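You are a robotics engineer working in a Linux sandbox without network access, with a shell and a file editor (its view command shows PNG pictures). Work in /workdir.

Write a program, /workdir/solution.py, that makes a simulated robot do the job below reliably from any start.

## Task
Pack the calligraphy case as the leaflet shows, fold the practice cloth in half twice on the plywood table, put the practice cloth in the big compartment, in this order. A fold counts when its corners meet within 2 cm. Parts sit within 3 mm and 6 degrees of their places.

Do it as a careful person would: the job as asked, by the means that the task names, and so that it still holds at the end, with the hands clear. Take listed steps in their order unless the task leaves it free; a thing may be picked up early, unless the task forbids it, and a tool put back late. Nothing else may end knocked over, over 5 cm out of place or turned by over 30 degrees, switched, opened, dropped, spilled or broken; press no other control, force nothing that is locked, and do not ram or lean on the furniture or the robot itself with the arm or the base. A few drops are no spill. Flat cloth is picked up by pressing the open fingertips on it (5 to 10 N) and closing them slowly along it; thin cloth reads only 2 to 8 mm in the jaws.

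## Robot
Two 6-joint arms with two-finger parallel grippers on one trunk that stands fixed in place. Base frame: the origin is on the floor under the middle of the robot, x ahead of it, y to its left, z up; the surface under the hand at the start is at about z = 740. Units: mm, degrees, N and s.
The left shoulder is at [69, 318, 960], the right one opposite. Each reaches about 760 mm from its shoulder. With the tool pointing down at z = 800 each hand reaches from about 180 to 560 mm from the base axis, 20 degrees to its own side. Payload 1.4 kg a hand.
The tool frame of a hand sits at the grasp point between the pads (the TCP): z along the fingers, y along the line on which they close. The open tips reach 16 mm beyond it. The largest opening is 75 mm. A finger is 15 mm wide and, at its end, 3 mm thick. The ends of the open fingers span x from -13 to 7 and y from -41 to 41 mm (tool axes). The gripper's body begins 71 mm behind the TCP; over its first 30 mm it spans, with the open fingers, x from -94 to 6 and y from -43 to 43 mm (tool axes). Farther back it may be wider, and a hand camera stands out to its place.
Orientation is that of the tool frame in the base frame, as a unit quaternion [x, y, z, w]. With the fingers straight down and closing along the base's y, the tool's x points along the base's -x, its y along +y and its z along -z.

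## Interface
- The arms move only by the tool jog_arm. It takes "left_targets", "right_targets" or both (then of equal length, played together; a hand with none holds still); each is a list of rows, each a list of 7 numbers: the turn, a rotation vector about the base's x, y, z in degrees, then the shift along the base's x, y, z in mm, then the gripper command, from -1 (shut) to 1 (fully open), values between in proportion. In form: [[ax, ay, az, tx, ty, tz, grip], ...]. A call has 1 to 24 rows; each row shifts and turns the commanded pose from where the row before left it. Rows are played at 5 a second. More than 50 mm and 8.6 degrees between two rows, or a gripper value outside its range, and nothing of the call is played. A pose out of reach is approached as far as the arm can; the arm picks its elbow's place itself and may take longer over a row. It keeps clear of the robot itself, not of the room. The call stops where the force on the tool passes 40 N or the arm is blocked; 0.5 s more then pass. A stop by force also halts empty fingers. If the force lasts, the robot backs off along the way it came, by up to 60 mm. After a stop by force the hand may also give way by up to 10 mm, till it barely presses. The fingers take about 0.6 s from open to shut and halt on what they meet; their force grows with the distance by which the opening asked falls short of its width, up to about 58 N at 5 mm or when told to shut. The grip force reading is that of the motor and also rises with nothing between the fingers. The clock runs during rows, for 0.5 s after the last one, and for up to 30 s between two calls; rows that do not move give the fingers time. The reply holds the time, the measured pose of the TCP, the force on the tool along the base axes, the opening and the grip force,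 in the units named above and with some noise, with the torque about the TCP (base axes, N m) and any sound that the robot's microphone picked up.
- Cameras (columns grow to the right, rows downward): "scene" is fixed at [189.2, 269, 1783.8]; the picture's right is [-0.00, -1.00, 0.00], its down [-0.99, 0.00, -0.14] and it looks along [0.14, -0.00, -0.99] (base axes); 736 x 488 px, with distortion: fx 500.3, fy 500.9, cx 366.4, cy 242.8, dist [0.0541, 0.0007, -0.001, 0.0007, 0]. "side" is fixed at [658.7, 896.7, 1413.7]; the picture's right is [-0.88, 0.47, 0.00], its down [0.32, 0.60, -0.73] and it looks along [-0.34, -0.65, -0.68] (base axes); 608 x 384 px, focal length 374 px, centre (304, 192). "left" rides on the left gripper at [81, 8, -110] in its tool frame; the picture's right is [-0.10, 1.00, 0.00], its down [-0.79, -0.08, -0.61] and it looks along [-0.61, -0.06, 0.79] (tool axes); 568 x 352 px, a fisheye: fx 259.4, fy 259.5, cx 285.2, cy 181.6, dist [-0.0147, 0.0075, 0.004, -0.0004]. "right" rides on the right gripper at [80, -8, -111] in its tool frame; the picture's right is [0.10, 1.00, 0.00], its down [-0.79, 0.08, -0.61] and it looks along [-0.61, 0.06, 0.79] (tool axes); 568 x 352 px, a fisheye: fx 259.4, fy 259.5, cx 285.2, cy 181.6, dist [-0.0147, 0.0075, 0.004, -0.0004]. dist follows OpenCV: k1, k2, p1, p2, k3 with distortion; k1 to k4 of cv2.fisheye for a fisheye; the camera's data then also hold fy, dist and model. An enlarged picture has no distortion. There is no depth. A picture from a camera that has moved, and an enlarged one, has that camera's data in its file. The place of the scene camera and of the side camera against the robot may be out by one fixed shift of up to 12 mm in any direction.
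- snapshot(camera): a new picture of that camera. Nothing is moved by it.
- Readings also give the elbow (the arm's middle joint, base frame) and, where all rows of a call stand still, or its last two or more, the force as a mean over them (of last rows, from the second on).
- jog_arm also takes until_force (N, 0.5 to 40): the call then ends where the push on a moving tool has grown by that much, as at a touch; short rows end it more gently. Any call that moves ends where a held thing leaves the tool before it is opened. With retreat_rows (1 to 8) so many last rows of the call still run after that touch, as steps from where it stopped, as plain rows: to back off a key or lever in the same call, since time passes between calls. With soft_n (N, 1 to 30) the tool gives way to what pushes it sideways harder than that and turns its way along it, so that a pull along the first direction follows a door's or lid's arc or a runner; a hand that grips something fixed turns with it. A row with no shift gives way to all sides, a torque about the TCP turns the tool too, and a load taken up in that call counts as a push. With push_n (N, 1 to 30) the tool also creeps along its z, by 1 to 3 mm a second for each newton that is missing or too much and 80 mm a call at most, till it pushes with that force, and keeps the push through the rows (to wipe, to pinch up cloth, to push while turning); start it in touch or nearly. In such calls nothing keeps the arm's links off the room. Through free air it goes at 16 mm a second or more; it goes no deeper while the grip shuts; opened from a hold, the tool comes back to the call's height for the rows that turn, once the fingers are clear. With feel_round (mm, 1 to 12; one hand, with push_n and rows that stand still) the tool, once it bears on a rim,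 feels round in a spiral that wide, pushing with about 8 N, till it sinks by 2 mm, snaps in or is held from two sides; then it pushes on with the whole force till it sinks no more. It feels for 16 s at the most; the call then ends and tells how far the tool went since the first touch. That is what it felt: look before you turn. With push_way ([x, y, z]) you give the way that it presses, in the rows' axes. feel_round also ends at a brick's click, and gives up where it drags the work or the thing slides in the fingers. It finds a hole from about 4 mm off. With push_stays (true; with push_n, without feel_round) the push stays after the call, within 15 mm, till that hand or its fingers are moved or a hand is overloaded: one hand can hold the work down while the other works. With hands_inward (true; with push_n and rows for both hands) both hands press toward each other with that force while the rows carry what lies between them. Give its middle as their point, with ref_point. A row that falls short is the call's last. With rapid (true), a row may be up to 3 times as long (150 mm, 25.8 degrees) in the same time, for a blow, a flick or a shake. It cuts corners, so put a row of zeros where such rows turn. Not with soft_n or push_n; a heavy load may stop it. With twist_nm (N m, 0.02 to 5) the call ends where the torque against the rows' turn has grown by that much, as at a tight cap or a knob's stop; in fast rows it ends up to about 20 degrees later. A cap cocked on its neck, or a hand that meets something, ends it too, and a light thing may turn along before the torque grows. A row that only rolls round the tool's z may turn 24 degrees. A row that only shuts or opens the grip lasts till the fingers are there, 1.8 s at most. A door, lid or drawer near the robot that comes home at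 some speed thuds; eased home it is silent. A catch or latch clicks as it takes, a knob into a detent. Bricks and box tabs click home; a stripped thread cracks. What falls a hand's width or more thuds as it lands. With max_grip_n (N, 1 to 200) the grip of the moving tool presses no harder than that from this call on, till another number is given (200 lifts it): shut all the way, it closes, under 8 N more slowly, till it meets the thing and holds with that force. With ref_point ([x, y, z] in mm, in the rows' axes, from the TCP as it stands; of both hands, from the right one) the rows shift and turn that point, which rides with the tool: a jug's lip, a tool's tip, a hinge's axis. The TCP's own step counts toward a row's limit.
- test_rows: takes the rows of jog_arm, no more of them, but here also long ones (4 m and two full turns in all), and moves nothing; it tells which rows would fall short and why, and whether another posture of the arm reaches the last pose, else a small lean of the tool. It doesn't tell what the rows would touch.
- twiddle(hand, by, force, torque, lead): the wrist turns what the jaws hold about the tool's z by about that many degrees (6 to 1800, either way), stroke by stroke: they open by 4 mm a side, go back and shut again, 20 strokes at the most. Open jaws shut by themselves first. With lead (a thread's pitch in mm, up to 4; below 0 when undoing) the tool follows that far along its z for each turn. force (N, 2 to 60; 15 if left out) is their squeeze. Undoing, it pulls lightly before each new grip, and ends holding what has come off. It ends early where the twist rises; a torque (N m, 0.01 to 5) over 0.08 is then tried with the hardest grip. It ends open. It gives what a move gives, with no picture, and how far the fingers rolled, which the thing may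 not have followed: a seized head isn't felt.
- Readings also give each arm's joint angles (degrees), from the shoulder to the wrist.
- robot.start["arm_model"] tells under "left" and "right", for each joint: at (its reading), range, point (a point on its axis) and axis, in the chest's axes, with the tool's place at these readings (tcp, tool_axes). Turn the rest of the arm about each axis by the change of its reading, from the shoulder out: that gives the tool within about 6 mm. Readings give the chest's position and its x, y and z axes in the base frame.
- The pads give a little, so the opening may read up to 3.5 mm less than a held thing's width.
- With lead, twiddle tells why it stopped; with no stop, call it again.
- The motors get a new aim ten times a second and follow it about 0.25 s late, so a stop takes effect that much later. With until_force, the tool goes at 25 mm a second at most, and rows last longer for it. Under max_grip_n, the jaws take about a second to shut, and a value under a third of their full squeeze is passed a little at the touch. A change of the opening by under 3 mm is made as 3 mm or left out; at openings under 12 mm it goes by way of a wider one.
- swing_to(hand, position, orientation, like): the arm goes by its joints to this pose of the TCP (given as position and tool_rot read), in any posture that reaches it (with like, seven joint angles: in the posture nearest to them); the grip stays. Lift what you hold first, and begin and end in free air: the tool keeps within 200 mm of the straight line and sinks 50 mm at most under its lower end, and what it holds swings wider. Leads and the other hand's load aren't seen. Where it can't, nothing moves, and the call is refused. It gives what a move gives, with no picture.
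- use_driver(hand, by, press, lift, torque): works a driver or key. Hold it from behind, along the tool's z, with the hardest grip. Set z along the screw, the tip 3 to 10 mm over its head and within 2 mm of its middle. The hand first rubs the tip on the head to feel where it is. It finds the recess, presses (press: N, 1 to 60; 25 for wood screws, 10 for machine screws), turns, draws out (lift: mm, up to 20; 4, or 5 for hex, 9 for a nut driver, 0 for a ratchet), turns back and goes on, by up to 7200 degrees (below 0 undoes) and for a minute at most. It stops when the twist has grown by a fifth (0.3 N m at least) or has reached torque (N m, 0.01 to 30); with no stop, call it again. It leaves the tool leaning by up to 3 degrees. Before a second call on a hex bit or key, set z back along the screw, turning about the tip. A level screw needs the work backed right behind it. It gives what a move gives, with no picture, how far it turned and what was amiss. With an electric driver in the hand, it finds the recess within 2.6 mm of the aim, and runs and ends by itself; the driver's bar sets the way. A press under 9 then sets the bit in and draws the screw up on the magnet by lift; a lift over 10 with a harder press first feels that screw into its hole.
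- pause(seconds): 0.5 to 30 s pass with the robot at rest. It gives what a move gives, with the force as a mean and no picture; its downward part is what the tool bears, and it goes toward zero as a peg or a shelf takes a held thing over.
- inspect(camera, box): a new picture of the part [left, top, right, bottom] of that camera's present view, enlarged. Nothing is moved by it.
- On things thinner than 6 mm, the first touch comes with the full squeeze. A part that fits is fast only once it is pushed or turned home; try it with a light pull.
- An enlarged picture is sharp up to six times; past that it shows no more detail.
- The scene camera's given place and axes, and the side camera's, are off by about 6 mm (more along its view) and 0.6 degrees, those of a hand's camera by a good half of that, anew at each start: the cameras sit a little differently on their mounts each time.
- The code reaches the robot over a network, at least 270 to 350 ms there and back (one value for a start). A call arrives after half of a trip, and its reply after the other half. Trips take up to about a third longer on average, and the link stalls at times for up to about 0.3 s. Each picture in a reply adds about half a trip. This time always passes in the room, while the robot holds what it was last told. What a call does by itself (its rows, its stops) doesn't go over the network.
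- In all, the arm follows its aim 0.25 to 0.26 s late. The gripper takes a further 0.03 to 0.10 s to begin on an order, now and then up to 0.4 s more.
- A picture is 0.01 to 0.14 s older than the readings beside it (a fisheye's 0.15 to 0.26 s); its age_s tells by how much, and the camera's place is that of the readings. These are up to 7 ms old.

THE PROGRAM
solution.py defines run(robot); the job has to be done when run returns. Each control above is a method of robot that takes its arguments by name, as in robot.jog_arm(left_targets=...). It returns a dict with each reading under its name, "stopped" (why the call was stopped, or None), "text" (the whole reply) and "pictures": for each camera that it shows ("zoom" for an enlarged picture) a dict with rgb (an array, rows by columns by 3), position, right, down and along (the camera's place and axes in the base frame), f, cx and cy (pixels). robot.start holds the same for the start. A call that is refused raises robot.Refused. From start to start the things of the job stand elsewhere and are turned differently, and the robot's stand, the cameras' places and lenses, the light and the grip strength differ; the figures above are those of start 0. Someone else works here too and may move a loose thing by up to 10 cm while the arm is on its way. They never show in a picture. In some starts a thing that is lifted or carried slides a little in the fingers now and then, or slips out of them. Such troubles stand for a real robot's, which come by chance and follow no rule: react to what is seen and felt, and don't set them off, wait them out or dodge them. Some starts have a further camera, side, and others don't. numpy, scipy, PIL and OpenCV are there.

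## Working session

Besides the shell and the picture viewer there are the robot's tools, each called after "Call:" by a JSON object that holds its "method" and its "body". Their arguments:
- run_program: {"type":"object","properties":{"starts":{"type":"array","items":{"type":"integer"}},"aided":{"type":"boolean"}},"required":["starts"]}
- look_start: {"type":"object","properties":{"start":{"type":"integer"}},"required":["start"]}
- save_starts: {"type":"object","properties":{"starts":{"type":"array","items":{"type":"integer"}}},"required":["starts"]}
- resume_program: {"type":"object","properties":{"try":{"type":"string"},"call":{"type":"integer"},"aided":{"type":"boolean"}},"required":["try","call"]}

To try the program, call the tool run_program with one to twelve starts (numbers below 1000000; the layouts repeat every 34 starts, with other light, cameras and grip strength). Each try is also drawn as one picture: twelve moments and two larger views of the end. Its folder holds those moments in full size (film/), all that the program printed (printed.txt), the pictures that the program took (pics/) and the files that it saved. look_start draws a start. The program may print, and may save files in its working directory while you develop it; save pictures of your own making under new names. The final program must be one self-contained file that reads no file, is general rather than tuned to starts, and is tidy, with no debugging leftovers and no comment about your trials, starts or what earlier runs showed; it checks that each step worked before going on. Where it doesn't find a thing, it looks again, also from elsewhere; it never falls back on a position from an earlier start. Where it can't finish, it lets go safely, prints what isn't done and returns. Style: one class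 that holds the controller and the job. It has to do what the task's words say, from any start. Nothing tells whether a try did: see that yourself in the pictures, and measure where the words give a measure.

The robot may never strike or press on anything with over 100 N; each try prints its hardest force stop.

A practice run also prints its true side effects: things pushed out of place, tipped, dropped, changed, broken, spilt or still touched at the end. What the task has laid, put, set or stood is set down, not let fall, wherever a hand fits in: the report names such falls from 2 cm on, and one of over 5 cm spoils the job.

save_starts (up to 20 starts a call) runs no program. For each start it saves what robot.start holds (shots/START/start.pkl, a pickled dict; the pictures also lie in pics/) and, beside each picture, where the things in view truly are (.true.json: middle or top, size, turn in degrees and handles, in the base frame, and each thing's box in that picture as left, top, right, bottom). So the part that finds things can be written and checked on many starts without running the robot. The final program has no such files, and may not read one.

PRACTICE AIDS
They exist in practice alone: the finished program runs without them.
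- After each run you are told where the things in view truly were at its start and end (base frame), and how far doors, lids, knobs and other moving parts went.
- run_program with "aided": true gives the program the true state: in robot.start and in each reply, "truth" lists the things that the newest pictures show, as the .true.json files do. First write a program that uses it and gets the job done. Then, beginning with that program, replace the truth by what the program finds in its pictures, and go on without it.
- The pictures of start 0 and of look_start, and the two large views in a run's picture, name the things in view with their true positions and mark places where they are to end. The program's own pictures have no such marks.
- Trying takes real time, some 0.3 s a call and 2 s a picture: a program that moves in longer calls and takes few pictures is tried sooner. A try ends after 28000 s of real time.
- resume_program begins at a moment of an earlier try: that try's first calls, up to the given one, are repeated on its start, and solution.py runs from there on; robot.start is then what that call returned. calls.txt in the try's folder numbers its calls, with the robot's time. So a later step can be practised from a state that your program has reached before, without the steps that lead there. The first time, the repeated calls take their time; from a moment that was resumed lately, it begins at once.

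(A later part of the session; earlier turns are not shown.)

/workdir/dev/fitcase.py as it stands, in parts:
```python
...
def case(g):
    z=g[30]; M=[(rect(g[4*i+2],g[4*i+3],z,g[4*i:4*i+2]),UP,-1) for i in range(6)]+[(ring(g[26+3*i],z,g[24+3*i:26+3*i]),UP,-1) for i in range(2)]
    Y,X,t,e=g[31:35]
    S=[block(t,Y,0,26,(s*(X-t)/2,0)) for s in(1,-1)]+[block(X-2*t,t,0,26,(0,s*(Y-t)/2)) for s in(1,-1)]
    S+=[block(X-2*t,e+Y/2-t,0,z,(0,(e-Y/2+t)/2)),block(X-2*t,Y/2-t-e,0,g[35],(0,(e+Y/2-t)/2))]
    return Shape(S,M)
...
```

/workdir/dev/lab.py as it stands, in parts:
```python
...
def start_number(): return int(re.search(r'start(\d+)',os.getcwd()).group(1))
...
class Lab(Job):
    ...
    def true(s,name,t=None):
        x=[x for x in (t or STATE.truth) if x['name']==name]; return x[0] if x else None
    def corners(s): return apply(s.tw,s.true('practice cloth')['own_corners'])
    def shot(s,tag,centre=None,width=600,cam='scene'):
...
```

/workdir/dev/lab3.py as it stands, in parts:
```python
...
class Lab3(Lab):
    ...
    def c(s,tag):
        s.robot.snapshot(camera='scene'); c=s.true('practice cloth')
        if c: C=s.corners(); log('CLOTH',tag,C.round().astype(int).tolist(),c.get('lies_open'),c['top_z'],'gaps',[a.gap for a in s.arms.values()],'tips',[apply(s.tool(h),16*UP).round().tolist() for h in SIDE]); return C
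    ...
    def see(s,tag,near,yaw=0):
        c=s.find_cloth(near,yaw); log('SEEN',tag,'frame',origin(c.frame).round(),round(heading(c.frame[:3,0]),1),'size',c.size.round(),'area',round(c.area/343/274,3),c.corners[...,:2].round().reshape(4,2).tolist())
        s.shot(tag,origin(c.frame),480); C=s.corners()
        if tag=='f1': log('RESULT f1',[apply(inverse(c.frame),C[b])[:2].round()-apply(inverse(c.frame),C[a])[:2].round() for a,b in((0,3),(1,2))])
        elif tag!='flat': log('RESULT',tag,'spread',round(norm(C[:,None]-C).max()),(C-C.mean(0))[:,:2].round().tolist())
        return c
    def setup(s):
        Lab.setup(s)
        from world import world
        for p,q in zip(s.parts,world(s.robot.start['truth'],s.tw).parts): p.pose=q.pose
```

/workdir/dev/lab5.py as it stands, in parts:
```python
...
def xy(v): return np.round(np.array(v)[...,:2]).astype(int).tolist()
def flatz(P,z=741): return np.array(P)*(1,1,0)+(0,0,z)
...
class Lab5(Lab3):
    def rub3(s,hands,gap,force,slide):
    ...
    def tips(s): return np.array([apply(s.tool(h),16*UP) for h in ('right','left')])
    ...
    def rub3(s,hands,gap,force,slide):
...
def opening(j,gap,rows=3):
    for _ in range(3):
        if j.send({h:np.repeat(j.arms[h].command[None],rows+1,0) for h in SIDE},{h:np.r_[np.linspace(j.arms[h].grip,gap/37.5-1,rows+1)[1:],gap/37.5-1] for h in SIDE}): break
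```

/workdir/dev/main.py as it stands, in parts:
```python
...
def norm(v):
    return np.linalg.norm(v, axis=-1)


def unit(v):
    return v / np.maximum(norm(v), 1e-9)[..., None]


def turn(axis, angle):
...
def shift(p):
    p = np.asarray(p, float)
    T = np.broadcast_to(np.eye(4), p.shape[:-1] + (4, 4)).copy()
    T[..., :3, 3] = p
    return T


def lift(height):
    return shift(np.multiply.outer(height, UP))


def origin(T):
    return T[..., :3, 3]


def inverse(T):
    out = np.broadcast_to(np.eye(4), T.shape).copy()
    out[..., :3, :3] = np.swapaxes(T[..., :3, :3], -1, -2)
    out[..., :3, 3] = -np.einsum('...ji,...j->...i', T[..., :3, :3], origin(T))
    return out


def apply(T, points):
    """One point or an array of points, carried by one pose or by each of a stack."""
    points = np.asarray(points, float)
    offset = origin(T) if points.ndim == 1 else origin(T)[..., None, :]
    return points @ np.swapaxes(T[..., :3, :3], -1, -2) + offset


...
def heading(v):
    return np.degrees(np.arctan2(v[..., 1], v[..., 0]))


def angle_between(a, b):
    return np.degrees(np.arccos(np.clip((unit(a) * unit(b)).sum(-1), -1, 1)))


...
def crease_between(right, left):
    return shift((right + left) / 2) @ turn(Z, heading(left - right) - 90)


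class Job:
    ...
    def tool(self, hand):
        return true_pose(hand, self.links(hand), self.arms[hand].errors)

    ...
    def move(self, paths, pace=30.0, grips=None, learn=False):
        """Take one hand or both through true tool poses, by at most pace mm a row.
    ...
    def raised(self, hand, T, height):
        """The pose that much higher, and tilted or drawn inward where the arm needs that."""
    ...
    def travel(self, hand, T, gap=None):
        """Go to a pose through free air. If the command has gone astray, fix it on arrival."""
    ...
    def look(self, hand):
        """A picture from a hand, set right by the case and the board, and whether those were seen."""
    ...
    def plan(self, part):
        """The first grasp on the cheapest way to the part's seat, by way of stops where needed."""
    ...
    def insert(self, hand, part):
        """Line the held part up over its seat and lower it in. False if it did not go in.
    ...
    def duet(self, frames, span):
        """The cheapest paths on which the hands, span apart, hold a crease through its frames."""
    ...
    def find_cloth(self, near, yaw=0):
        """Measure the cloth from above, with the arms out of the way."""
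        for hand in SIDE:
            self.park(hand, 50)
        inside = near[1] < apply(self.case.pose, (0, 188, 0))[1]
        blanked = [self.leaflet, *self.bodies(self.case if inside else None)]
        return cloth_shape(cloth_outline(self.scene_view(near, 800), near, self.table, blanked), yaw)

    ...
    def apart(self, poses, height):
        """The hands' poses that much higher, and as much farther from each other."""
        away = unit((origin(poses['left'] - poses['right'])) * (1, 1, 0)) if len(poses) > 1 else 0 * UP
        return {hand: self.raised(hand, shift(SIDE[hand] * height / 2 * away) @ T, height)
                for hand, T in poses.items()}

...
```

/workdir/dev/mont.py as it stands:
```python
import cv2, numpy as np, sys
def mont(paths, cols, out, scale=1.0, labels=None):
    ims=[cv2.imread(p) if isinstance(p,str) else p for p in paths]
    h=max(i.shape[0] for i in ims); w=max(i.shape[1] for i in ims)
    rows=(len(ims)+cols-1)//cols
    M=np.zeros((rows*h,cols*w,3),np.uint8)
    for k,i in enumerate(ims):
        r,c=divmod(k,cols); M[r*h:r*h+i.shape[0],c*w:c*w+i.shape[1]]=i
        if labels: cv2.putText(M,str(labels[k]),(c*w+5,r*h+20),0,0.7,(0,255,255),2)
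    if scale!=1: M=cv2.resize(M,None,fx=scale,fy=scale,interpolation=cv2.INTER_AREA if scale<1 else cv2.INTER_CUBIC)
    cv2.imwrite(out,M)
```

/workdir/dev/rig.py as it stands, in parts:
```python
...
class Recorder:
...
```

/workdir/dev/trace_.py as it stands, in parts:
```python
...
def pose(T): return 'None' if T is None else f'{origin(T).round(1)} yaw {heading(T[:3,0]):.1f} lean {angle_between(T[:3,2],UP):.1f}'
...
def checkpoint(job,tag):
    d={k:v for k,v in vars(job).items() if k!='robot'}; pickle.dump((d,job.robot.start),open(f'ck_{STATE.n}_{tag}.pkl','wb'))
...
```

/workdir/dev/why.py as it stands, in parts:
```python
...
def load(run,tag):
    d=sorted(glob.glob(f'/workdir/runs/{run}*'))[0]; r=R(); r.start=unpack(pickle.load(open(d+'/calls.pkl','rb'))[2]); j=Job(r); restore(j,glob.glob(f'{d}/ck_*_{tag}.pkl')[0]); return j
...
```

```bash
cd /workdir; cat src/10_geometry.py | sed -n 1,189p | grep -v '^\s*$' | cut -c1-130
```

```text
"""Pack the calligraphy case, fold the practice cloth twice and lay it in the big compartment.
The scene camera defines the world, with the table top at z = TABLE. Each arm is calibrated
against that world from what its own camera sees, and stays so through a Kalman filter. Things are
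measured by fitting the edges of their solid models to the pictures. The left hand brings each part
to the big compartment, where the right hand takes it over and seats it. Both hands fold the cloth.
Units are mm, degrees and N. Poses are 4 x 4 matrices; most helpers also take stacks of them.
"""
from contextlib import suppress
from types import SimpleNamespace as Record
import cv2
import numpy as np
from scipy.spatial import ConvexHull
from scipy.spatial.transform import Rotation
cv2.setNumThreads(1)
X, Y, Z = 0, 1, 2
TABLE = 740.0
UP = np.array([0.0, 0.0, 1.0])
# ---------------------------------------------------------------------------------------- geometry
def norm(v):
    return np.linalg.norm(v, axis=-1)
def unit(v):
    return v / np.maximum(norm(v), 1e-9)[..., None]
def turn(axis, angle):
    a = np.radians(np.asarray(angle, float))
    T = np.broadcast_to(np.eye(4), a.shape + (4, 4)).copy()
    i, j = (axis + 1) % 3, (axis + 2) % 3
    T[..., i, i] = T[..., j, j] = np.cos(a)
    T[..., j, i], T[..., i, j] = np.sin(a), -np.sin(a)
    return T
def shift(p):
    p = np.asarray(p, float)
    T = np.broadcast_to(np.eye(4), p.shape[:-1] + (4, 4)).copy()
    T[..., :3, 3] = p
    return T
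def lift(height):
    return shift(np.multiply.outer(height, UP))
def origin(T):
    return T[..., :3, 3]
def inverse(T):
    out = np.broadcast_to(np.eye(4), T.shape).copy()
    out[..., :3, :3] = np.swapaxes(T[..., :3, :3], -1, -2)
    out[..., :3, 3] = -np.einsum('...ji,...j->...i', T[..., :3, :3], origin(T))
    return out
def apply(T, points):
    """One point or an array of points, carried by one pose or by each of a stack."""
    points = np.asarray(points, float)
    offset = origin(T) if points.ndim == 1 else origin(T)[..., None, :]
    return points @ np.swapaxes(T[..., :3, :3], -1, -2) + offset
def twist(v):
    """The pose of a rotation vector followed by a shift."""
    T = shift(v[3:])
    T[:3, :3] = Rotation.from_rotvec(v[:3], degrees=True).as_matrix()
    return T
def untwist(T):
    turned = Rotation.from_matrix(T[..., :3, :3]).as_rotvec(degrees=True)
    return np.concatenate([turned, origin(T)], -1)
def heading(v):
    return np.degrees(np.arctan2(v[..., 1], v[..., 0]))
def angle_between(a, b):
    return np.degrees(np.arccos(np.clip((unit(a) * unit(b)).sum(-1), -1, 1)))
def grid(*axes):
    """All combinations of the given values, one array for each argument."""
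    return [a.ravel() for a in np.meshgrid(*axes, indexing='ij')]
# -------------------------------------------------------------------------------------- kinematics
SIDE = {'left': 1, 'right': -1}
DOWN = turn(Y, 180)
JOINT_AXES = (Z, Y, Y, Y, X, Z)
LINKS = ((20, 0, 0), (0, 0, 264), (245, 0, 60), (0, 0, -74), (0, 0, 0))
WRIST = np.array([-44.0, 0.0, -166.3])
JOINT_LOW = np.array([-135.0, -84, -64, -173, -82, -113])
JOINT_HIGH = np.array([135.0, 113, 81, -7, 82, 113])
PARKED = np.array([75.0, 10, 0, -12, 0, 0])
# How far a command must lead a joint to move it against its friction, backward and forward, and
# the stiffness of the joints in N m a radian.
LEADS = np.array([[-0.35, -1.27, -0.9, -0.72, -0.72, -0.7], [0.35, 0.93, 0.66, 0.72, 0.72, 0.7]])
STIFFNESS = np.array([80.0, 80, 80, 10, 10, 10])
# An arm's errors, six numbers each: joint offsets, their local part, bending under the hand's
# weight, backlash, the place of the shoulder and the place of the tool.
OFFSET, LOCAL, BEND, LASH, BASE, TOOL = (slice(k, k + 6) for k in range(0, 36, 6))
ERROR_MEAN = np.r_[np.zeros(12), 0, 0, 0, 0.65, 0.65, 0, -0.18, -0.1, -0.03, -0.2, -0.2, -0.45,
                   np.zeros(12)]
ERROR_SPREAD = np.r_[1, 1.5, 1.5, 2.5, 2, 2, 0.08, 0.1, 0.1, 0.2, 0.2, 0.25,
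                     0, 0.05, 0.05, 0.25, 0.3, 0, 0.04, 0.05, 0.05, 0.1, 0.1, 0.2,
                     0.7, 0.9, 0.3, 9, 6, 5, 0.4, 0.4, 0.4, 2, 2, 4]
def shoulder(hand):
    return np.array([60.0, 300.0 * SIDE[hand], 960.0])
def chain(hand, q):
    """The frames of the six joints and of the tool."""
    frames = [shift(shoulder(hand)) @ turn(Z, q[..., 0])]
    for j, link in enumerate(LINKS, 1):
        frames.append(frames[-1] @ shift(link) @ turn(JOINT_AXES[j], q[..., j]))
    return frames + [frames[-1] @ DOWN @ shift(-WRIST)]
def forward(hand, q):
    return chain(hand, q)[-1]
def backward(hand, T):
    """The joint angles of a tool pose, with the elbow up; NaN out of reach."""
    wrist = apply(T, WRIST) - shoulder(hand)
    azimuth = heading(wrist)
    M = turn(Z, -azimuth) @ T @ DOWN
    sway = np.arcsin(np.clip(-M[..., 1, 2], -1, 1))
    pitch = np.arctan2(M[..., 0, 2], M[..., 2, 2])
    roll = np.arctan2(M[..., 1, 0], M[..., 1, 1])
    out = norm(wrist[..., :2]) - 20 + 74 * np.sin(pitch)
    up = wrist[..., 2] + 74 * np.cos(pitch)
    upper, fore, span = 264.0, np.hypot(245, 60), np.hypot(out, up)
    with np.errstate(invalid='ignore'):
        rise = np.arccos((upper ** 2 + span ** 2 - fore ** 2) / (2 * upper * span))
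        bend = np.arccos((upper ** 2 + fore ** 2 - span ** 2) / (2 * upper * fore))
    q1 = np.pi / 2 - np.arctan2(up, out) - rise
    q2 = np.pi / 2 + np.arctan2(60, 245) - bend
    return np.degrees(np.stack([np.radians(azimuth), q1, q2, pitch - q1 - q2, sway, roll], -1))
def levers(hand, q, point):
    """How far a point in tool axes rises for a radian of each joint."""
    frames = chain(hand, q)
    point = apply(frames[-1], point)
    return np.stack([np.cross(F[..., :3, axis], point - origin(F))[..., 2]
                     for F, axis in zip(frames, JOINT_AXES)], -1)
def joint_errors(hand, q, errors):
    """What the links' true angles differ from the readings by, backlash aside."""
    return errors[OFFSET] + errors[LOCAL] - errors[BEND] * levers(hand, q, WRIST + 75 * UP) / 100
def stand(hand, errors):
    return shift(shoulder(hand)) @ twist(errors[BASE]) @ shift(-shoulder(hand))
def true_pose(hand, links, errors):
    """Where the tool truly is at these true angles of the links."""
    return stand(hand, errors) @ forward(hand, links) @ twist(errors[TOOL])
def true_links(hand, T, errors):
    return backward(hand, inverse(stand(hand, errors)) @ T @ inverse(twist(errors[TOOL])))
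def hand_pose(position, yaw=0, tilt=0):
    """The tool turned by yaw from closing along y, its fingers tilted away from its camera."""
    return shift(position) @ turn(Z, yaw) @ turn(Y, -np.asarray(tilt, float)) @ DOWN
```

```bash
cd /workdir; ls runs/027_start105 | grep png | head -12; cat dev/m.py; python dev/m.py 3 0.8 'runs/027_start105/x0[0-4]*' 'runs/027_start37/x0[0-3]*'
```

```text
film.png
x00_k0down_left.png
x01_k0down_right.png
x02_k0top.png
x03_k1down_left.png
x04_k1down_right.png
x05_k1top.png
x06_k2down_left.png
x07_k2down_right.png
x08_k2top.png
import sys,glob,os; sys.path.insert(0,'/workdir/dev')
from mont import mont
fs=[f for a in sys.argv[3:] for f in sorted(glob.glob(a))]
mont(fs,int(sys.argv[1]),'/workdir/view/a.png',float(sys.argv[2]),[os.path.basename(f)[:-4] for f in fs])
```

View /workdir/view/a.png

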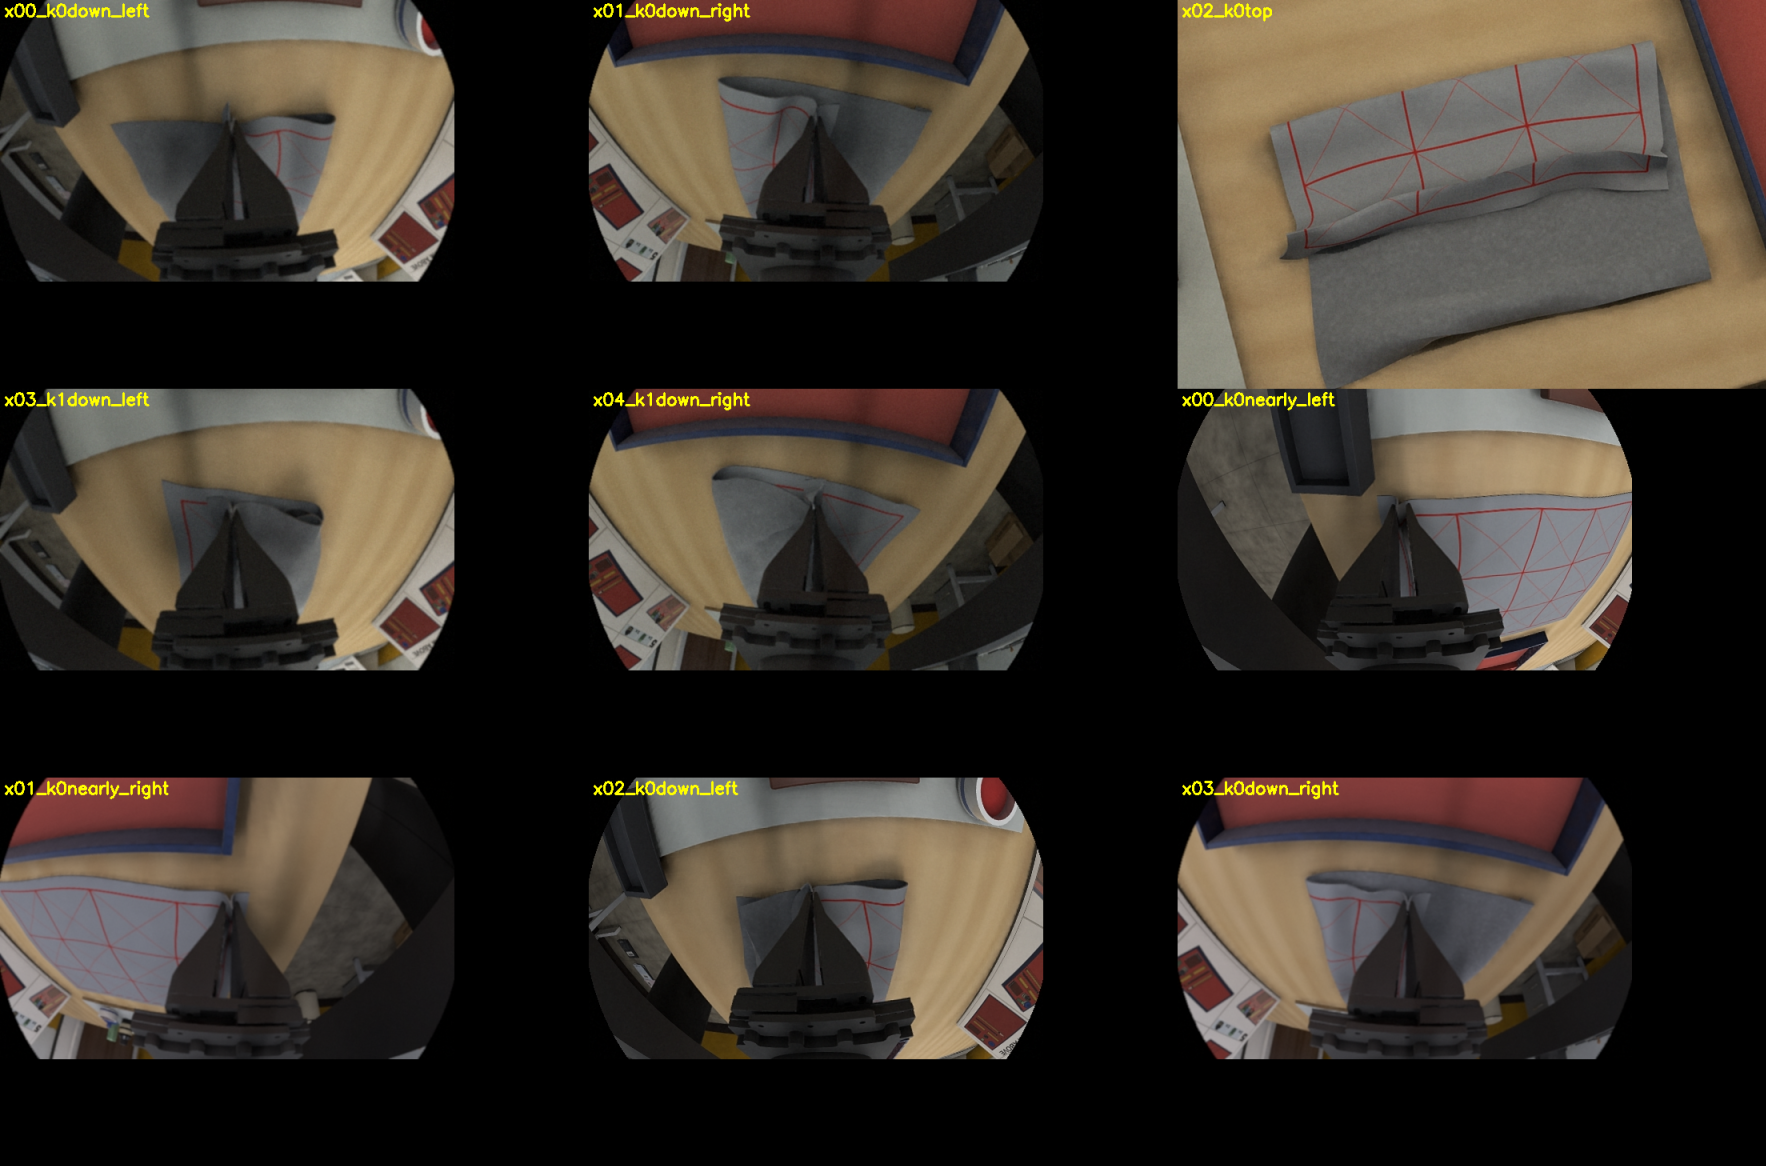

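```bash
cd /workdir; grep -h "CLOTH" runs/024_start123/log.txt | cut -c1-170 | awk 'NR%4==1' | head -24; python - <<'E'
import json
t=json.load(open('shots/3/pics/000_scene.true.json')) if __import__('os').path.exists('shots/3/pics/000_scene.true.json') else None
import glob
if t is None: t=json.load(open(glob.glob('shots/3/**/*scene*.true.json',recursive=True)[0]))
t=t if isinstance(t,list) else t.get('things',t)
print([x for x in t if x['name']=='practice cloth'])
E
grep -h RESULT runs/02[0-3]*/log.txt | cut -c1-150 | head -40
```

```text
[ 38    53] CLOTH flat [[233, 278, 741], [229, 4, 741], [572, -6, 741], [576, 267, 741]] 1.0 743.0
[ 55    92] CLOTH f1 hang [[449, 278, 1033], [221, 145, 1025], [213, 126, 757], [452, 254, 753]] 0.11 1058.0 gaps [2.2, 2.2] tips [[444.0, 261.0, 1042.0], [234.0, 138.0, 
[ 64   107] CLOTH f1 near [[494, 205, 754], [258, 70, 753], [223, 129, 741], [465, 257, 741]] 0.55 784.0 gaps [2.2, 2.2] tips [[485.0, 191.0, 769.0], [271.0, 71.0, 775.0]
[ 72   116] CLOTH f1 open [[463, 248, 741], [248, 85, 742], [221, 119, 741], [442, 276, 741]] 0.54 759.0 gaps [45.7, 45.7] tips [[470.0, 214.0, 744.0], [258.0, 95.0, 750.
[ 89   152] CLOTH n0 shut [[471, 233, 742], [252, 87, 742], [221, 114, 741], [441, 275, 741]] 0.53 762.0 gaps [1.8, 2.5] tips [[474.0, 219.0, 743.0], [267.0, 80.0, 746.0]
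[ 97   164] CLOTH n0down_left [[453, 245, 742], [240, 97, 743], [218, 117, 741], [440, 274, 741]] 0.51 767.0
[112   188] CLOTH n1 shut [[460, 241, 742], [257, 94, 742], [221, 106, 741], [433, 277, 741]] 0.49 771.0 gaps [2.2, 2.9] tips [[462.0, 227.0, 744.0], [265.0, 82.0, 746.0]
[119   198] CLOTH n1down_left [[445, 250, 742], [256, 89, 742], [219, 110, 741], [432, 278, 741]] 0.49 773.0
[131   218] CLOTH f1 [[433, 267, 742], [234, 111, 743], [208, 120, 741], [406, 297, 741]] 0.51 764.0
[149   260] CLOTH f2 hang [[232, 169, 767], [205, 175, 942], [210, 194, 951], [250, 203, 758]] 0.12 980.0 gaps [2.2, 2.9] tips [[217.0, 171.0, 961.0], [218.0, 52.0, 965.0
[157   271] CLOTH f2 near [[260, 156, 744], [331, 160, 762], [339, 181, 765], [245, 194, 741]] 0.24 794.0 gaps [2.2, 2.9] tips [[342.0, 161.0, 774.0], [344.0, 40.0, 778.0
[166   289] CLOTH f2 open [[215, 147, 745], [273, 156, 745], [288, 177, 742], [187, 177, 740]] 0.23 785.0 gaps [65.2, 65.5] tips [[310.0, 160.0, 757.0], [300.0, 31.0, 752
[184   331] CLOTH c shut [[225, 149, 757], [295, 160, 755], [294, 178, 757], [225, 185, 747]] 0.18 791.0 gaps [7.6, 5.4] tips [[295.0, 169.0, 747.0], [329.0, 37.0, 745.0]
[194   350] CLOTH c down [[454, -45, 757], [399, -69, 772], [399, -51, 774], [440, -60, 748]] 0.14 810.0 gaps [4.0, 5.4] tips [[401.0, -63.0, 763.0], [397.0, -183.0, 762.
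[202   360] CLOTH c free [[454, -45, 756], [390, -65, 772], [389, -50, 764], [433, -55, 745]] 0.15 803.0 gaps [59.8, 59.8] tips [[382.0, -18.0, 828.0], [357.0, -229.0, 83
[{'name': 'practice cloth', 'centre': [414.0, 170.0, 741.0], 'corners': [[240.0, 314.0, 741.0], [237.0, 40.0, 741.0], [580.0, 32.0, 741.0], [583.0, 305.0, 741.0]], 'top_z': 743.0, 'own_corners': [[240.0, 314.0, 741.0], [237.0, 40.0, 741.0], [580.0, 32.0, 741.0], [583.0, 305.0, 741.0]], 'lies_open': 1.0, 'box': [315, 177, 504, 344]}]
[ 74   132] RESULT f1 [array([-37.,   2.]), array([ 51., -61.])]
[106   196] RESULT f2 spread 53 [[20.0, -17.0], [-23.0, 10.0], [23.0, 5.0], [-21.0, 3.0]]
[ 70   128] RESULT f1 [array([ -9., -19.]), array([ -6., -15.])]
[103   194] RESULT f2 spread 97 [[32.0, 6.0], [-65.0, 2.0], [13.0, 8.0], [19.0, -15.0]]
[ 70   128] RESULT f1 [array([ -6., -21.]), array([ -6., -21.])]
[103   195] RESULT f2 spread 50 [[6.0, 27.0], [-14.0, 4.0], [-13.0, -20.0], [21.0, -12.0]]
[ 71   129] RESULT f1 [array([  3., -32.]), array([ 4., -5.])]
[105   197] RESULT f2 spread 67 [[12.0, 17.0], [-29.0, 11.0], [-12.0, -5.0], [29.0, -23.0]]
[ 74   133] RESULT f1 [array([-22.,  24.]), array([-23.,  -1.])]
[106   199] RESULT f2 spread 77 [[42.0, -15.0], [-34.0, -6.0], [-23.0, 2.0], [15.0, 19.0]]
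```

```bash
cd /workdir; cat > dev/lab6.py <<'E'
from lab5 import *
def swept(A,B):
    spin=heading((inverse(A)@B)[:3,X]); steps=np.linspace(0,1,2+int(max(abs(spin)/15,norm(origin(B-A))/70)))[:,None]
    return shift(steps*origin(B-A)+origin(A))@shift(-origin(A))@A@turn(Z,spin*steps[:,0])
def at(F,*xz): return [F@shift((x,0,z)) for x,z in xz]
class L6(Lab5):
    def grab(s,tag,A,span,gap,flap,force,frames,rise):
        F=A@shift((flap+gap/2,0,0)); plan=s.duet(np.array([F,F@shift((8,0,25+rise)),*frames]),span)
        if not np.isfinite(plan.cost): raise RuntimeError('no plan '+tag)
        P={h:np.array(p) for h,p in plan.paths.items()}; poses={h:P[h][0] for h in P}
        log('PLAN',tag,round(plan.cost),{h:[(int(heading(-T[:3,0])),int(angle_between(T[:3,2],-UP))) for T in P[h][::3]] for h in SIDE})
        for h,T in s.apart(poses,80).items(): s.travel(h,T,gap); s.look(h)
        s.move({h:[s.raised(h,T,35),lift(18)@T,lift(8)@T] for h,T in poses.items()},10,learn=True); s.move(poses,4)
        s.rub3(poses,7 if rise else 0,force,0); C=s.c(tag+' shut')
        if rise: s.move({h:lift(rise)@s.tool(h) for h in P},4); opening(s,0,2)
        s.move({h:[lift(2)@s.tool(h),P[h][1]] for h in P},8); U=s.c(tag+' up')
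        for h in P: s.shot(tag+'up_'+h,cam=h)
        log('GRAB',tag,(gap,flap,force,rise),[s.arms[h].gap for h in('right','left')],'z',U[:,2].round().tolist())
        return {h:P[h][2:] for h in P}
    def free(s,gap):
        opening(s,gap); poses={h:s.tool(h) for h in SIDE}; clear=s.apart(poses,80); s.move({h:[s.raised(h,T,40),clear[h]] for h,T in poses.items()},12)
    def double(s,tag,A,E,span,h,pin,bottom,x0,base):
        gap,flap,force,rise=pin; lay=h/2+25
        fr=[*at(A,(70,h/2)),*swept(*at(A,(70,h+40)),*at(E,(-55,h+35))),*at(E,(25,h-14),(lay/2+12,h-3-lay/2),(lay,h+8-lay),(.3*h,.4*h),(35,65),(x0-10,34+base),(x0,10+base))]
        P=s.grab(tag,A,span,gap,flap,force,fr,rise)
        s.move({k:P[k][:-7] for k in P},20); s.robot.pause(seconds=1); G=s.c(tag+' hang'); t=s.tips(); s.shot(tag+'hang',t.mean(0)-120*UP,600,'side')
        log('HANG',tag,(t[:,2].mean()-G[:,2]).round().tolist())
        s.move({k:P[k][-7:-4] for k in P},12); C=s.c(tag+' laid')
        for k in P: s.shot(tag+'laid_'+k,cam=k)
        s.shot(tag+'laid',origin(E),600); E2=crease_between(*flatz(bottom(C))); D=E2@inverse(E); I=inverse(E2)
        log('LAID',tag,xy(apply(inverse(E),C)),'turn',round(heading(D[:3,0]),1))
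        s.move({k:D@P[k][-4:-1] for k in P},10); N=s.c(tag+' near')
        for k in P: s.shot(tag+'near_'+k,cam=k)
        s.move({k:D@P[k][-1:] for k in P},6); W=s.c(tag+' down'); t=s.tips()
        for k in P: s.shot(tag+'down_'+k,cam=k)
        s.free(30); F=s.c(tag+' free')
        log('DROP',tag,'tips',xy(apply(I,t)),'near',xy(apply(I,N)),'down',xy(apply(I,W)),'free',xy(apply(I,F)))
        return E2
    def fold1(j,pin,x0):
        cx,cy=origin(j.case.pose)[:2]; c=j.find_cloth(origin(j.case.pose)+(16,359,0)); K=c.corners; j.c('flat')
        A=crease_between(K[0,0],K[0,1]); span=norm(K[0,1]-K[0,0])-28
        E=shift((max(cx-165,225)+118,cy+420,741))@turn(Z,-60)
        j.E1=j.double('f1',A,E,span,290,pin,lambda C:C[[2,3]],x0,0); j.see('f1',apply(j.E1,(80,0,0)),-60); checkpoint(j,'half')
    def fold2(j,pin,x0):
        cx,cy=origin(j.case.pose)[:2]; c=j.find_cloth(apply(j.E1,(80,0,0)),-60); j.c('half'); C=j.corners(); I=inverse(j.E1); Q=apply(I,C[[1,2]]); w=c.size[0]
        pair=apply(j.E1,(Q[:,0].max(),Q[:,1].max(),2)); u=unit(c.corners[1,0]-c.corners[0,0]); span=max(118,w-40); A=crease_between(pair+(span+28)*u,pair)
        E=shift((max(cx-150,260),cy+188+150,741)); h=274-pin[0]-pin[1]
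        def bottom(C): p=C[[0,3]].mean(0); return [p-(span+28)*E[:3,1],p]
        j.E2=j.double('f2',A,E,span,h,pin,bottom,x0,5); j.span=span; j.see('f2',apply(j.E2,(60,0,0)),0); checkpoint(j,'quarter')
    def stow(j,gap,force,rf):
        j.c('quarter'); C=j.corners(); Q=apply(inverse(j.E2),C); st=apply(j.E2,(Q[:,0].max(),Q[:,1].min(),5)); span=j.span; A=crease_between(st-(span+28)*j.E2[:3,1],st)
        E=j.case.pose@shift((-30,95,5)); fr=[*swept(*at(A,(50,115)),*at(E,(50,115))),*at(E,(35,60),(15,32),(0,12))]
        P=j.grab('c',A,span,gap,5,force,fr,0)
        j.move({h:P[h][:-3] for h in P},14); j.c('c hang'); j.shot('chang',j.tips().mean(0)-40*UP,400,'side')
        j.move({h:P[h][-3:] for h in P},10); j.c('c down')
        if rf: j.rub3(SIDE,gap-4,rf,0)
        j.free(gap-4 if rf else 40); j.see('end',apply(E,(30,0,0)),0)
def guard(robot,work):
    j=L6(Recorder(robot)); STATE.job=j
    try: work(j)
    except Exception as e: log(traceback.format_exc()); print('FAILED',repr(e)[:100])
E
cat > solution.py <<'E'
import sys; sys.path.insert(0,'/workdir/dev')
from lab6 import *
def work(j):
    j.setup(); v=start_number()//34%4
    j.fold1((48,5,7,12),23)
    j.fold2([(56,6,9,10),(56,6,9,0),(64,6,9,14),(50,6,9,8)][v],[23,14,26,20][v])
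    j.stow(*[(74,12,4),(74,8,6),(64,12,4),(74,16,0)][v])
def run(robot): guard(robot,work)
E
python -c "import solution"
```

```text
(no output)
```

Call:
{"method": "run_program", "body": {"starts": [3,37,71,105], "aided": true}}

```text
start 3: the program ran to its end; ended at 321 s after 165 calls; force stops 0; side effects: none; picture: runs/028_start3/film.png
truly, at the start (base frame, mm): beige writing brush middle [413.0, 528.0, 764.0], turned -90.0 degrees; brass paperweight middle [498.0, 610.0, 749.0], turned -85.0 degrees; brown writing brush middle [413.0, 488.0, 764.0], turned -90.0 degrees; brass paperweight middle [529.0, 567.0, 758.0], turned -81.0 degrees; ink stone middle [238.0, 375.0, 758.0], turned -5.0 degrees; black ink bottle middle [486.0, 443.0, 782.0], turned -90.0 degrees; stone seal middle [558.0, 520.0, 777.0], turned 13.0 degrees; seal paste pot middle [512.0, 383.0, 760.0], turned 121.0 degrees; ink stone cover middle [408.0, 405.0, 757.0], turned -90.0 degrees; paste pot cover middle [548.0, 467.0, 763.0], turned -90.0 degrees; practice cloth middle [414.0, 170.0, 741.0], its own corners [[240.0, 314.0, 741.0], [237.0, 40.0, 741.0], [580.0, 32.0, 741.0], [583.0, 305.0, 741.0]], 100% lying open; plywood table top [598.0, 155.0, 740.0], turned 90.0 degrees; big compartment top [398.0, -95.0, 744.0], turned -90.0 degrees; calligraphy case middle [398.0, -190.0, 753.0], turned -90.0 degrees; calligraphy parts board middle [413.0, 475.0, 750.0], turned -90.0 degrees
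truly, at the end (base frame, mm): beige writing brush middle [413.0, 528.0, 764.0], turned -90.0 degrees; brass paperweight middle [498.0, 610.0, 749.0], turned -85.0 degrees; brown writing brush middle [413.0, 488.0, 764.0], turned -90.0 degrees; brass paperweight middle [529.0, 567.0, 758.0], turned -81.0 degrees; ink stone middle [238.0, 375.0, 758.0], turned -5.0 degrees; black ink bottle middle [486.0, 443.0, 782.0], turned -90.0 degrees; stone seal middle [558.0, 520.0, 777.0], turned 13.0 degrees; seal paste pot middle [512.0, 383.0, 760.0], turned 121.0 degrees; ink stone cover middle [408.0, 405.0, 757.0], turned -90.0 degrees; paste pot cover middle [548.0, 467.0, 763.0], turned -90.0 degrees; practice cloth middle [364.0, -33.0, 762.0], its own corners [[327.0, 9.0, 746.0], [282.0, 23.0, 741.0], [311.0, 11.0, 765.0], [293.0, -27.0, 760.0]], 22% lying open; plywood table top [598.0, 155.0, 740.0], turned 90.0 degrees; big compartment top [398.0, -95.0, 744.0], turned -90.0 degrees; letter rail middle [371.0, -602.0, 759.0], turned -90.0 degrees; blue letter tile middle [438.0, -539.0, 780.0], turned -90.0 degrees; orange letter tile middle [438.0, -581.0, 780.0], turned -90.0 degrees

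start 37: the program ran to its end; ended at 331 s after 164 calls; force stops 0; side effects: none; picture: runs/028_start37/film.png
truly, at the start (base frame, mm): beige writing brush middle [413.0, 528.0, 764.0], turned -90.0 degrees; brass paperweight middle [498.0, 610.0, 749.0], turned -85.0 degrees; brown writing brush middle [413.0, 488.0, 764.0], turned -90.0 degrees; brass paperweight middle [529.0, 567.0, 758.0], turned -81.0 degrees; ink stone middle [238.0, 375.0, 758.0], turned -5.0 degrees; black ink bottle middle [486.0, 443.0, 782.0], turned -90.0 degrees; stone seal middle [558.0, 520.0, 777.0], turned 13.0 degrees; seal paste pot middle [512.0, 383.0, 760.0], turned 121.0 degrees; ink stone cover middle [408.0, 405.0, 757.0], turned -90.0 degrees; paste pot cover middle [548.0, 467.0, 763.0], turned -90.0 degrees; practice cloth middle [414.0, 170.0, 741.0], its own corners [[240.0, 314.0, 741.0], [237.0, 40.0, 741.0], [580.0, 32.0, 741.0], [583.0, 305.0, 741.0]], 100% lying open; plywood table top [598.0, 155.0, 740.0], turned 90.0 degrees; big compartment top [398.0, -95.0, 744.0], turned -90.0 degrees; calligraphy parts board middle [413.0, 475.0, 750.0], turned -90.0 degrees; calligraphy case middle [398.0, -190.0, 753.0], turned -90.0 degrees
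truly, at the end (base frame, mm): beige writing brush middle [413.0, 528.0, 764.0], turned -90.0 degrees; brass paperweight middle [498.0, 610.0, 749.0], turned -85.0 degrees; brown writing brush middle [413.0, 488.0, 764.0], turned -90.0 degrees; brass paperweight middle [529.0, 567.0, 758.0], turned -81.0 degrees; ink stone middle [238.0, 375.0, 758.0], turned -5.0 degrees; black ink bottle middle [486.0, 443.0, 782.0], turned -90.0 degrees; stone seal middle [558.0, 520.0, 777.0], turned 13.0 degrees; seal paste pot middle [512.0, 383.0, 760.0], turned 121.0 degrees; ink stone cover middle [408.0, 405.0, 757.0], turned -90.0 degrees; paste pot cover middle [548.0, 467.0, 763.0], turned -90.0 degrees; practice cloth middle [410.0, -22.0, 767.0], its own corners [[416.0, 22.0, 751.0], [414.0, 36.0, 744.0], [426.0, 45.0, 741.0], [467.0, 15.0, 772.0]], 18% lying open; plywood table top [598.0, 155.0, 740.0], turned 90.0 degrees; big compartment top [398.0, -95.0, 744.0], turned -90.0 degrees; letter rail middle [371.0, -602.0, 759.0], turned -90.0 degrees; blue letter tile middle [438.0, -539.0, 780.0], turned -90.0 degrees; orange letter tile middle [438.0, -581.0, 780.0], turned -90.0 degrees

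start 71: the program ran to its end; ended at 148 s after 86 calls; force stops 0; side effects: none; picture: runs/028_start71/film.png
truly, at the start (base frame, mm): beige writing brush middle [413.0, 528.0, 764.0], turned -90.0 degrees; brass paperweight middle [498.0, 610.0, 749.0], turned -85.0 degrees; brown writing brush middle [413.0, 488.0, 764.0], turned -90.0 degrees; brass paperweight middle [529.0, 567.0, 758.0], turned -81.0 degrees; ink stone middle [238.0, 375.0, 758.0], turned -5.0 degrees; black ink bottle middle [486.0, 443.0, 782.0], turned -90.0 degrees; stone seal middle [558.0, 520.0, 777.0], turned 13.0 degrees; seal paste pot middle [512.0, 383.0, 760.0], turned 121.0 degrees; ink stone cover middle [408.0, 405.0, 757.0], turned -90.0 degrees; paste pot cover middle [548.0, 467.0, 763.0], turned -90.0 degrees; practice cloth middle [414.0, 169.0, 741.0], its own corners [[240.0, 314.0, 741.0], [237.0, 40.0, 741.0], [580.0, 32.0, 741.0], [583.0, 305.0, 741.0]], 100% lying open; plywood table top [598.0, 155.0, 740.0], turned 90.0 degrees; big compartment top [398.0, -95.0, 744.0], turned -90.0 degrees; calligraphy parts board middle [413.0, 475.0, 750.0], turned -90.0 degrees; calligraphy case middle [398.0, -190.0, 753.0], turned -90.0 degrees
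truly, at the end (base frame, mm): beige writing brush middle [413.0, 528.0, 764.0], turned -90.0 degrees; brass paperweight middle [498.0, 610.0, 749.0], turned -85.0 degrees; brown writing brush middle [413.0, 488.0, 764.0], turned -90.0 degrees; brass paperweight middle [529.0, 567.0, 758.0], turned -81.0 degrees; ink stone middle [238.0, 375.0, 758.0], turned -5.0 degrees; black ink bottle middle [486.0, 443.0, 782.0], turned -90.0 degrees; stone seal middle [558.0, 520.0, 777.0], turned 13.0 degrees; seal paste pot middle [512.0, 383.0, 760.0], turned 121.0 degrees; ink stone cover middle [408.0, 405.0, 757.0], turned -90.0 degrees; paste pot cover middle [548.0, 467.0, 763.0], turned -90.0 degrees; practice cloth middle [268.0, 137.0, 755.0], its own corners [[253.0, 139.0, 754.0], [176.0, 128.0, 722.0], [243.0, 222.0, 741.0], [350.0, 144.0, 741.0]], 27% lying open; plywood table top [598.0, 155.0, 740.0], turned 90.0 degrees; big compartment top [398.0, -95.0, 744.0], turned -90.0 degrees; letter rail middle [371.0, -602.0, 759.0], turned -90.0 degrees; blue letter tile middle [438.0, -539.0, 780.0], turned -90.0 degrees; orange letter tile middle [438.0, -581.0, 780.0], turned -90.0 degrees
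FAILED RuntimeError('no plan f2')

start 105: the program ran to its end; ended at 324 s after 160 calls; force stops 0; side effects: none; picture: runs/028_start105/film.png
truly, at the start (base frame, mm): beige writing brush middle [413.0, 528.0, 764.0], turned -90.0 degrees; brass paperweight middle [498.0, 610.0, 749.0], turned -85.0 degrees; brown writing brush middle [413.0, 488.0, 764.0], turned -90.0 degrees; brass paperweight middle [529.0, 567.0, 758.0], turned -81.0 degrees; ink stone middle [238.0, 375.0, 758.0], turned -5.0 degrees; black ink bottle middle [486.0, 443.0, 782.0], turned -90.0 degrees; stone seal middle [558.0, 520.0, 777.0], turned 13.0 degrees; seal paste pot middle [512.0, 383.0, 760.0], turned 121.0 degrees; ink stone cover middle [408.0, 405.0, 757.0], turned -90.0 degrees; paste pot cover middle [548.0, 467.0, 763.0], turned -90.0 degrees; practice cloth middle [414.0, 169.0, 741.0], its own corners [[240.0, 314.0, 741.0], [237.0, 40.0, 741.0], [580.0, 32.0, 741.0], [583.0, 305.0, 741.0]], 100% lying open; plywood table top [598.0, 155.0, 740.0], turned 90.0 degrees; big compartment top [398.0, -95.0, 744.0], turned -90.0 degrees; calligraphy parts board middle [413.0, 475.0, 750.0], turned -90.0 degrees; calligraphy case middle [398.0, -190.0, 753.0], turned -90.0 degrees
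truly, at the end (base frame, mm): beige writing brush middle [413.0, 528.0, 764.0], turned -90.0 degrees; brass paperweight middle [498.0, 610.0, 749.0], turned -85.0 degrees; brown writing brush middle [413.0, 488.0, 764.0], turned -90.0 degrees; brass paperweight middle [529.0, 567.0, 758.0], turned -81.0 degrees; ink stone middle [238.0, 375.0, 758.0], turned -5.0 degrees; black ink bottle middle [486.0, 443.0, 782.0], turned -90.0 degrees; stone seal middle [558.0, 520.0, 777.0], turned 13.0 degrees; seal paste pot middle [512.0, 383.0, 760.0], turned 121.0 degrees; ink stone cover middle [408.0, 405.0, 757.0], turned -90.0 degrees; paste pot cover middle [548.0, 467.0, 763.0], turned -90.0 degrees; practice cloth middle [373.0, -29.0, 764.0], its own corners [[405.0, 15.0, 785.0], [366.0, 13.0, 779.0], [370.0, 63.0, 742.0], [422.0, 42.0, 741.0]], 20% lying open; plywood table top [598.0, 155.0, 740.0], turned 90.0 degrees; big compartment top [398.0, -95.0, 744.0], turned -90.0 degrees; letter rail middle [371.0, -602.0, 759.0], turned -90.0 degrees; blue letter tile middle [438.0, -539.0, 780.0], turned -90.0 degrees; orange letter tile middle [438.0, -581.0, 780.0], turned -90.0 degrees
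```

```bash
cd /workdir; for k in 3 37 71 105; do echo == $k; grep -E "GRAB|HANG|LAID|DROP" runs/028_start$k/log.txt | cut -c13-260 | sed 's/, /,/g'; done; python dev/m.py 4 0.6 'runs/028_start*/x*_f1.png' 'runs/028_start*/x*f1laid.png' 'runs/028_start*/x*_f2.png' 'runs/028_start*/x*_end.png'
```

```text
== 3
GRAB f1 (48,5,7,12) [2.0,2.0] z [776.0,765.0,741.0,741.0]
HANG f1 [-2.0,16.0,301.0,291.0]
LAID f1 [[170,137],[161,-131],[-15,-131],[-8,143]] turn -1.5
DROP f1 tips [[23,-120],[23,123]] near [[17,143],[-1,-128],[-1,-136],[1,136]] down [[25,141],[9,-128],[6,-138],[0,136]] free [[14,138],[-13,-127],[8,-139],[0,135]]
GRAB f2 (56,6,9,10) [2.2,3.1] z [741.0,776.0,746.0,741.0]
HANG f2 [201.0,4.0,38.0,203.0]
LAID f2 [[29,129],[118,110],[116,78],[-15,89]] turn 0.0
DROP f2 tips [[23,-61],[18,63]] near [[-18,86],[-5,112],[17,75],[-41,32]] down [[-15,86],[1,103],[24,75],[-39,34]] free [[-9,90],[3,113],[20,77],[-33,37]]
GRAB c (74,5,12,0) [0.0,8.1] z [741.0,768.0,749.0,741.0]
== 37
GRAB f1 (48,5,7,12) [1.9,1.9] z [748.0,754.0,741.0,741.0]
HANG f1 [16.0,20.0,305.0,306.0]
LAID f1 [[172,139],[161,-130],[-31,-142],[-31,131]] turn -0.1
DROP f1 tips [[20,-120],[22,119]] near [[10,138],[16,-133],[-3,-137],[4,137]] down [[6,139],[31,-133],[5,-138],[1,131]] free [[2,136],[35,-132],[6,-139],[1,132]]
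GRAB f2 (56,6,9,0) [0.0,2.5] z [741.0,755.0,741.0,741.0]
HANG f2 [227.0,28.0,208.0,250.0]
LAID f2 [[8,116],[116,116],[-9,75],[58,47]] turn 0.0
DROP f2 tips [[11,-59],[13,59]] near [[-26,106],[7,108],[-44,69],[25,39]] down [[-45,95],[15,104],[-45,72],[25,37]] free [[-47,95],[14,103],[-45,72],[25,37]]
GRAB c (74,5,8,0) [0.0,3.0] z [741.0,741.0,742.0,741.0]
== 71
GRAB f1 (48,5,7,12) [2.0,0.0] z [741.0,761.0,741.0,741.0]
HANG f1 [224.0,16.0,295.0,324.0]
LAID f1 [[50,-113],[166,-133],[-33,-122],[49,-20]] turn -38.6
DROP f1 tips [[75,-103],[68,144]] near [[55,-34],[97,-104],[-26,-56],[35,62]] down [[55,-34],[77,-117],[-26,-56],[35,62]] free [[55,-33],[77,-108],[-26,-56],[35,62]]
== 105
GRAB f1 (48,5,7,12) [2.1,2.1] z [777.0,766.0,741.0,741.0]
HANG f1 [-3.0,16.0,301.0,308.0]
LAID f1 [[169,133],[164,-135],[-30,-155],[-39,119]] turn 1.9
DROP f1 tips [[22,-123],[21,120]] near [[13,133],[-2,-137],[-2,-137],[4,137]] down [[21,131],[4,-137],[-2,-137],[4,136]] free [[3,130],[-16,-136],[2,-138],[3,135]]
GRAB f2 (50,6,9,8) [0.0,2.4] z [741.0,802.0,741.0,741.0]
HANG f2 [212.0,-20.0,240.0,255.0]
LAID f2 [[0,91],[128,91],[-72,107],[69,47]] turn 0.0
DROP f2 tips [[20,-63],[20,63]] near [[-37,103],[7,93],[-107,121],[34,56]] down [[-35,104],[14,91],[-107,122],[34,56]] free [[-32,104],[8,104],[-104,123],[36,55]]
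GRAB c (74,5,16,0) [0.0,5.9] z [742.0,769.0,742.0,741.0]
```

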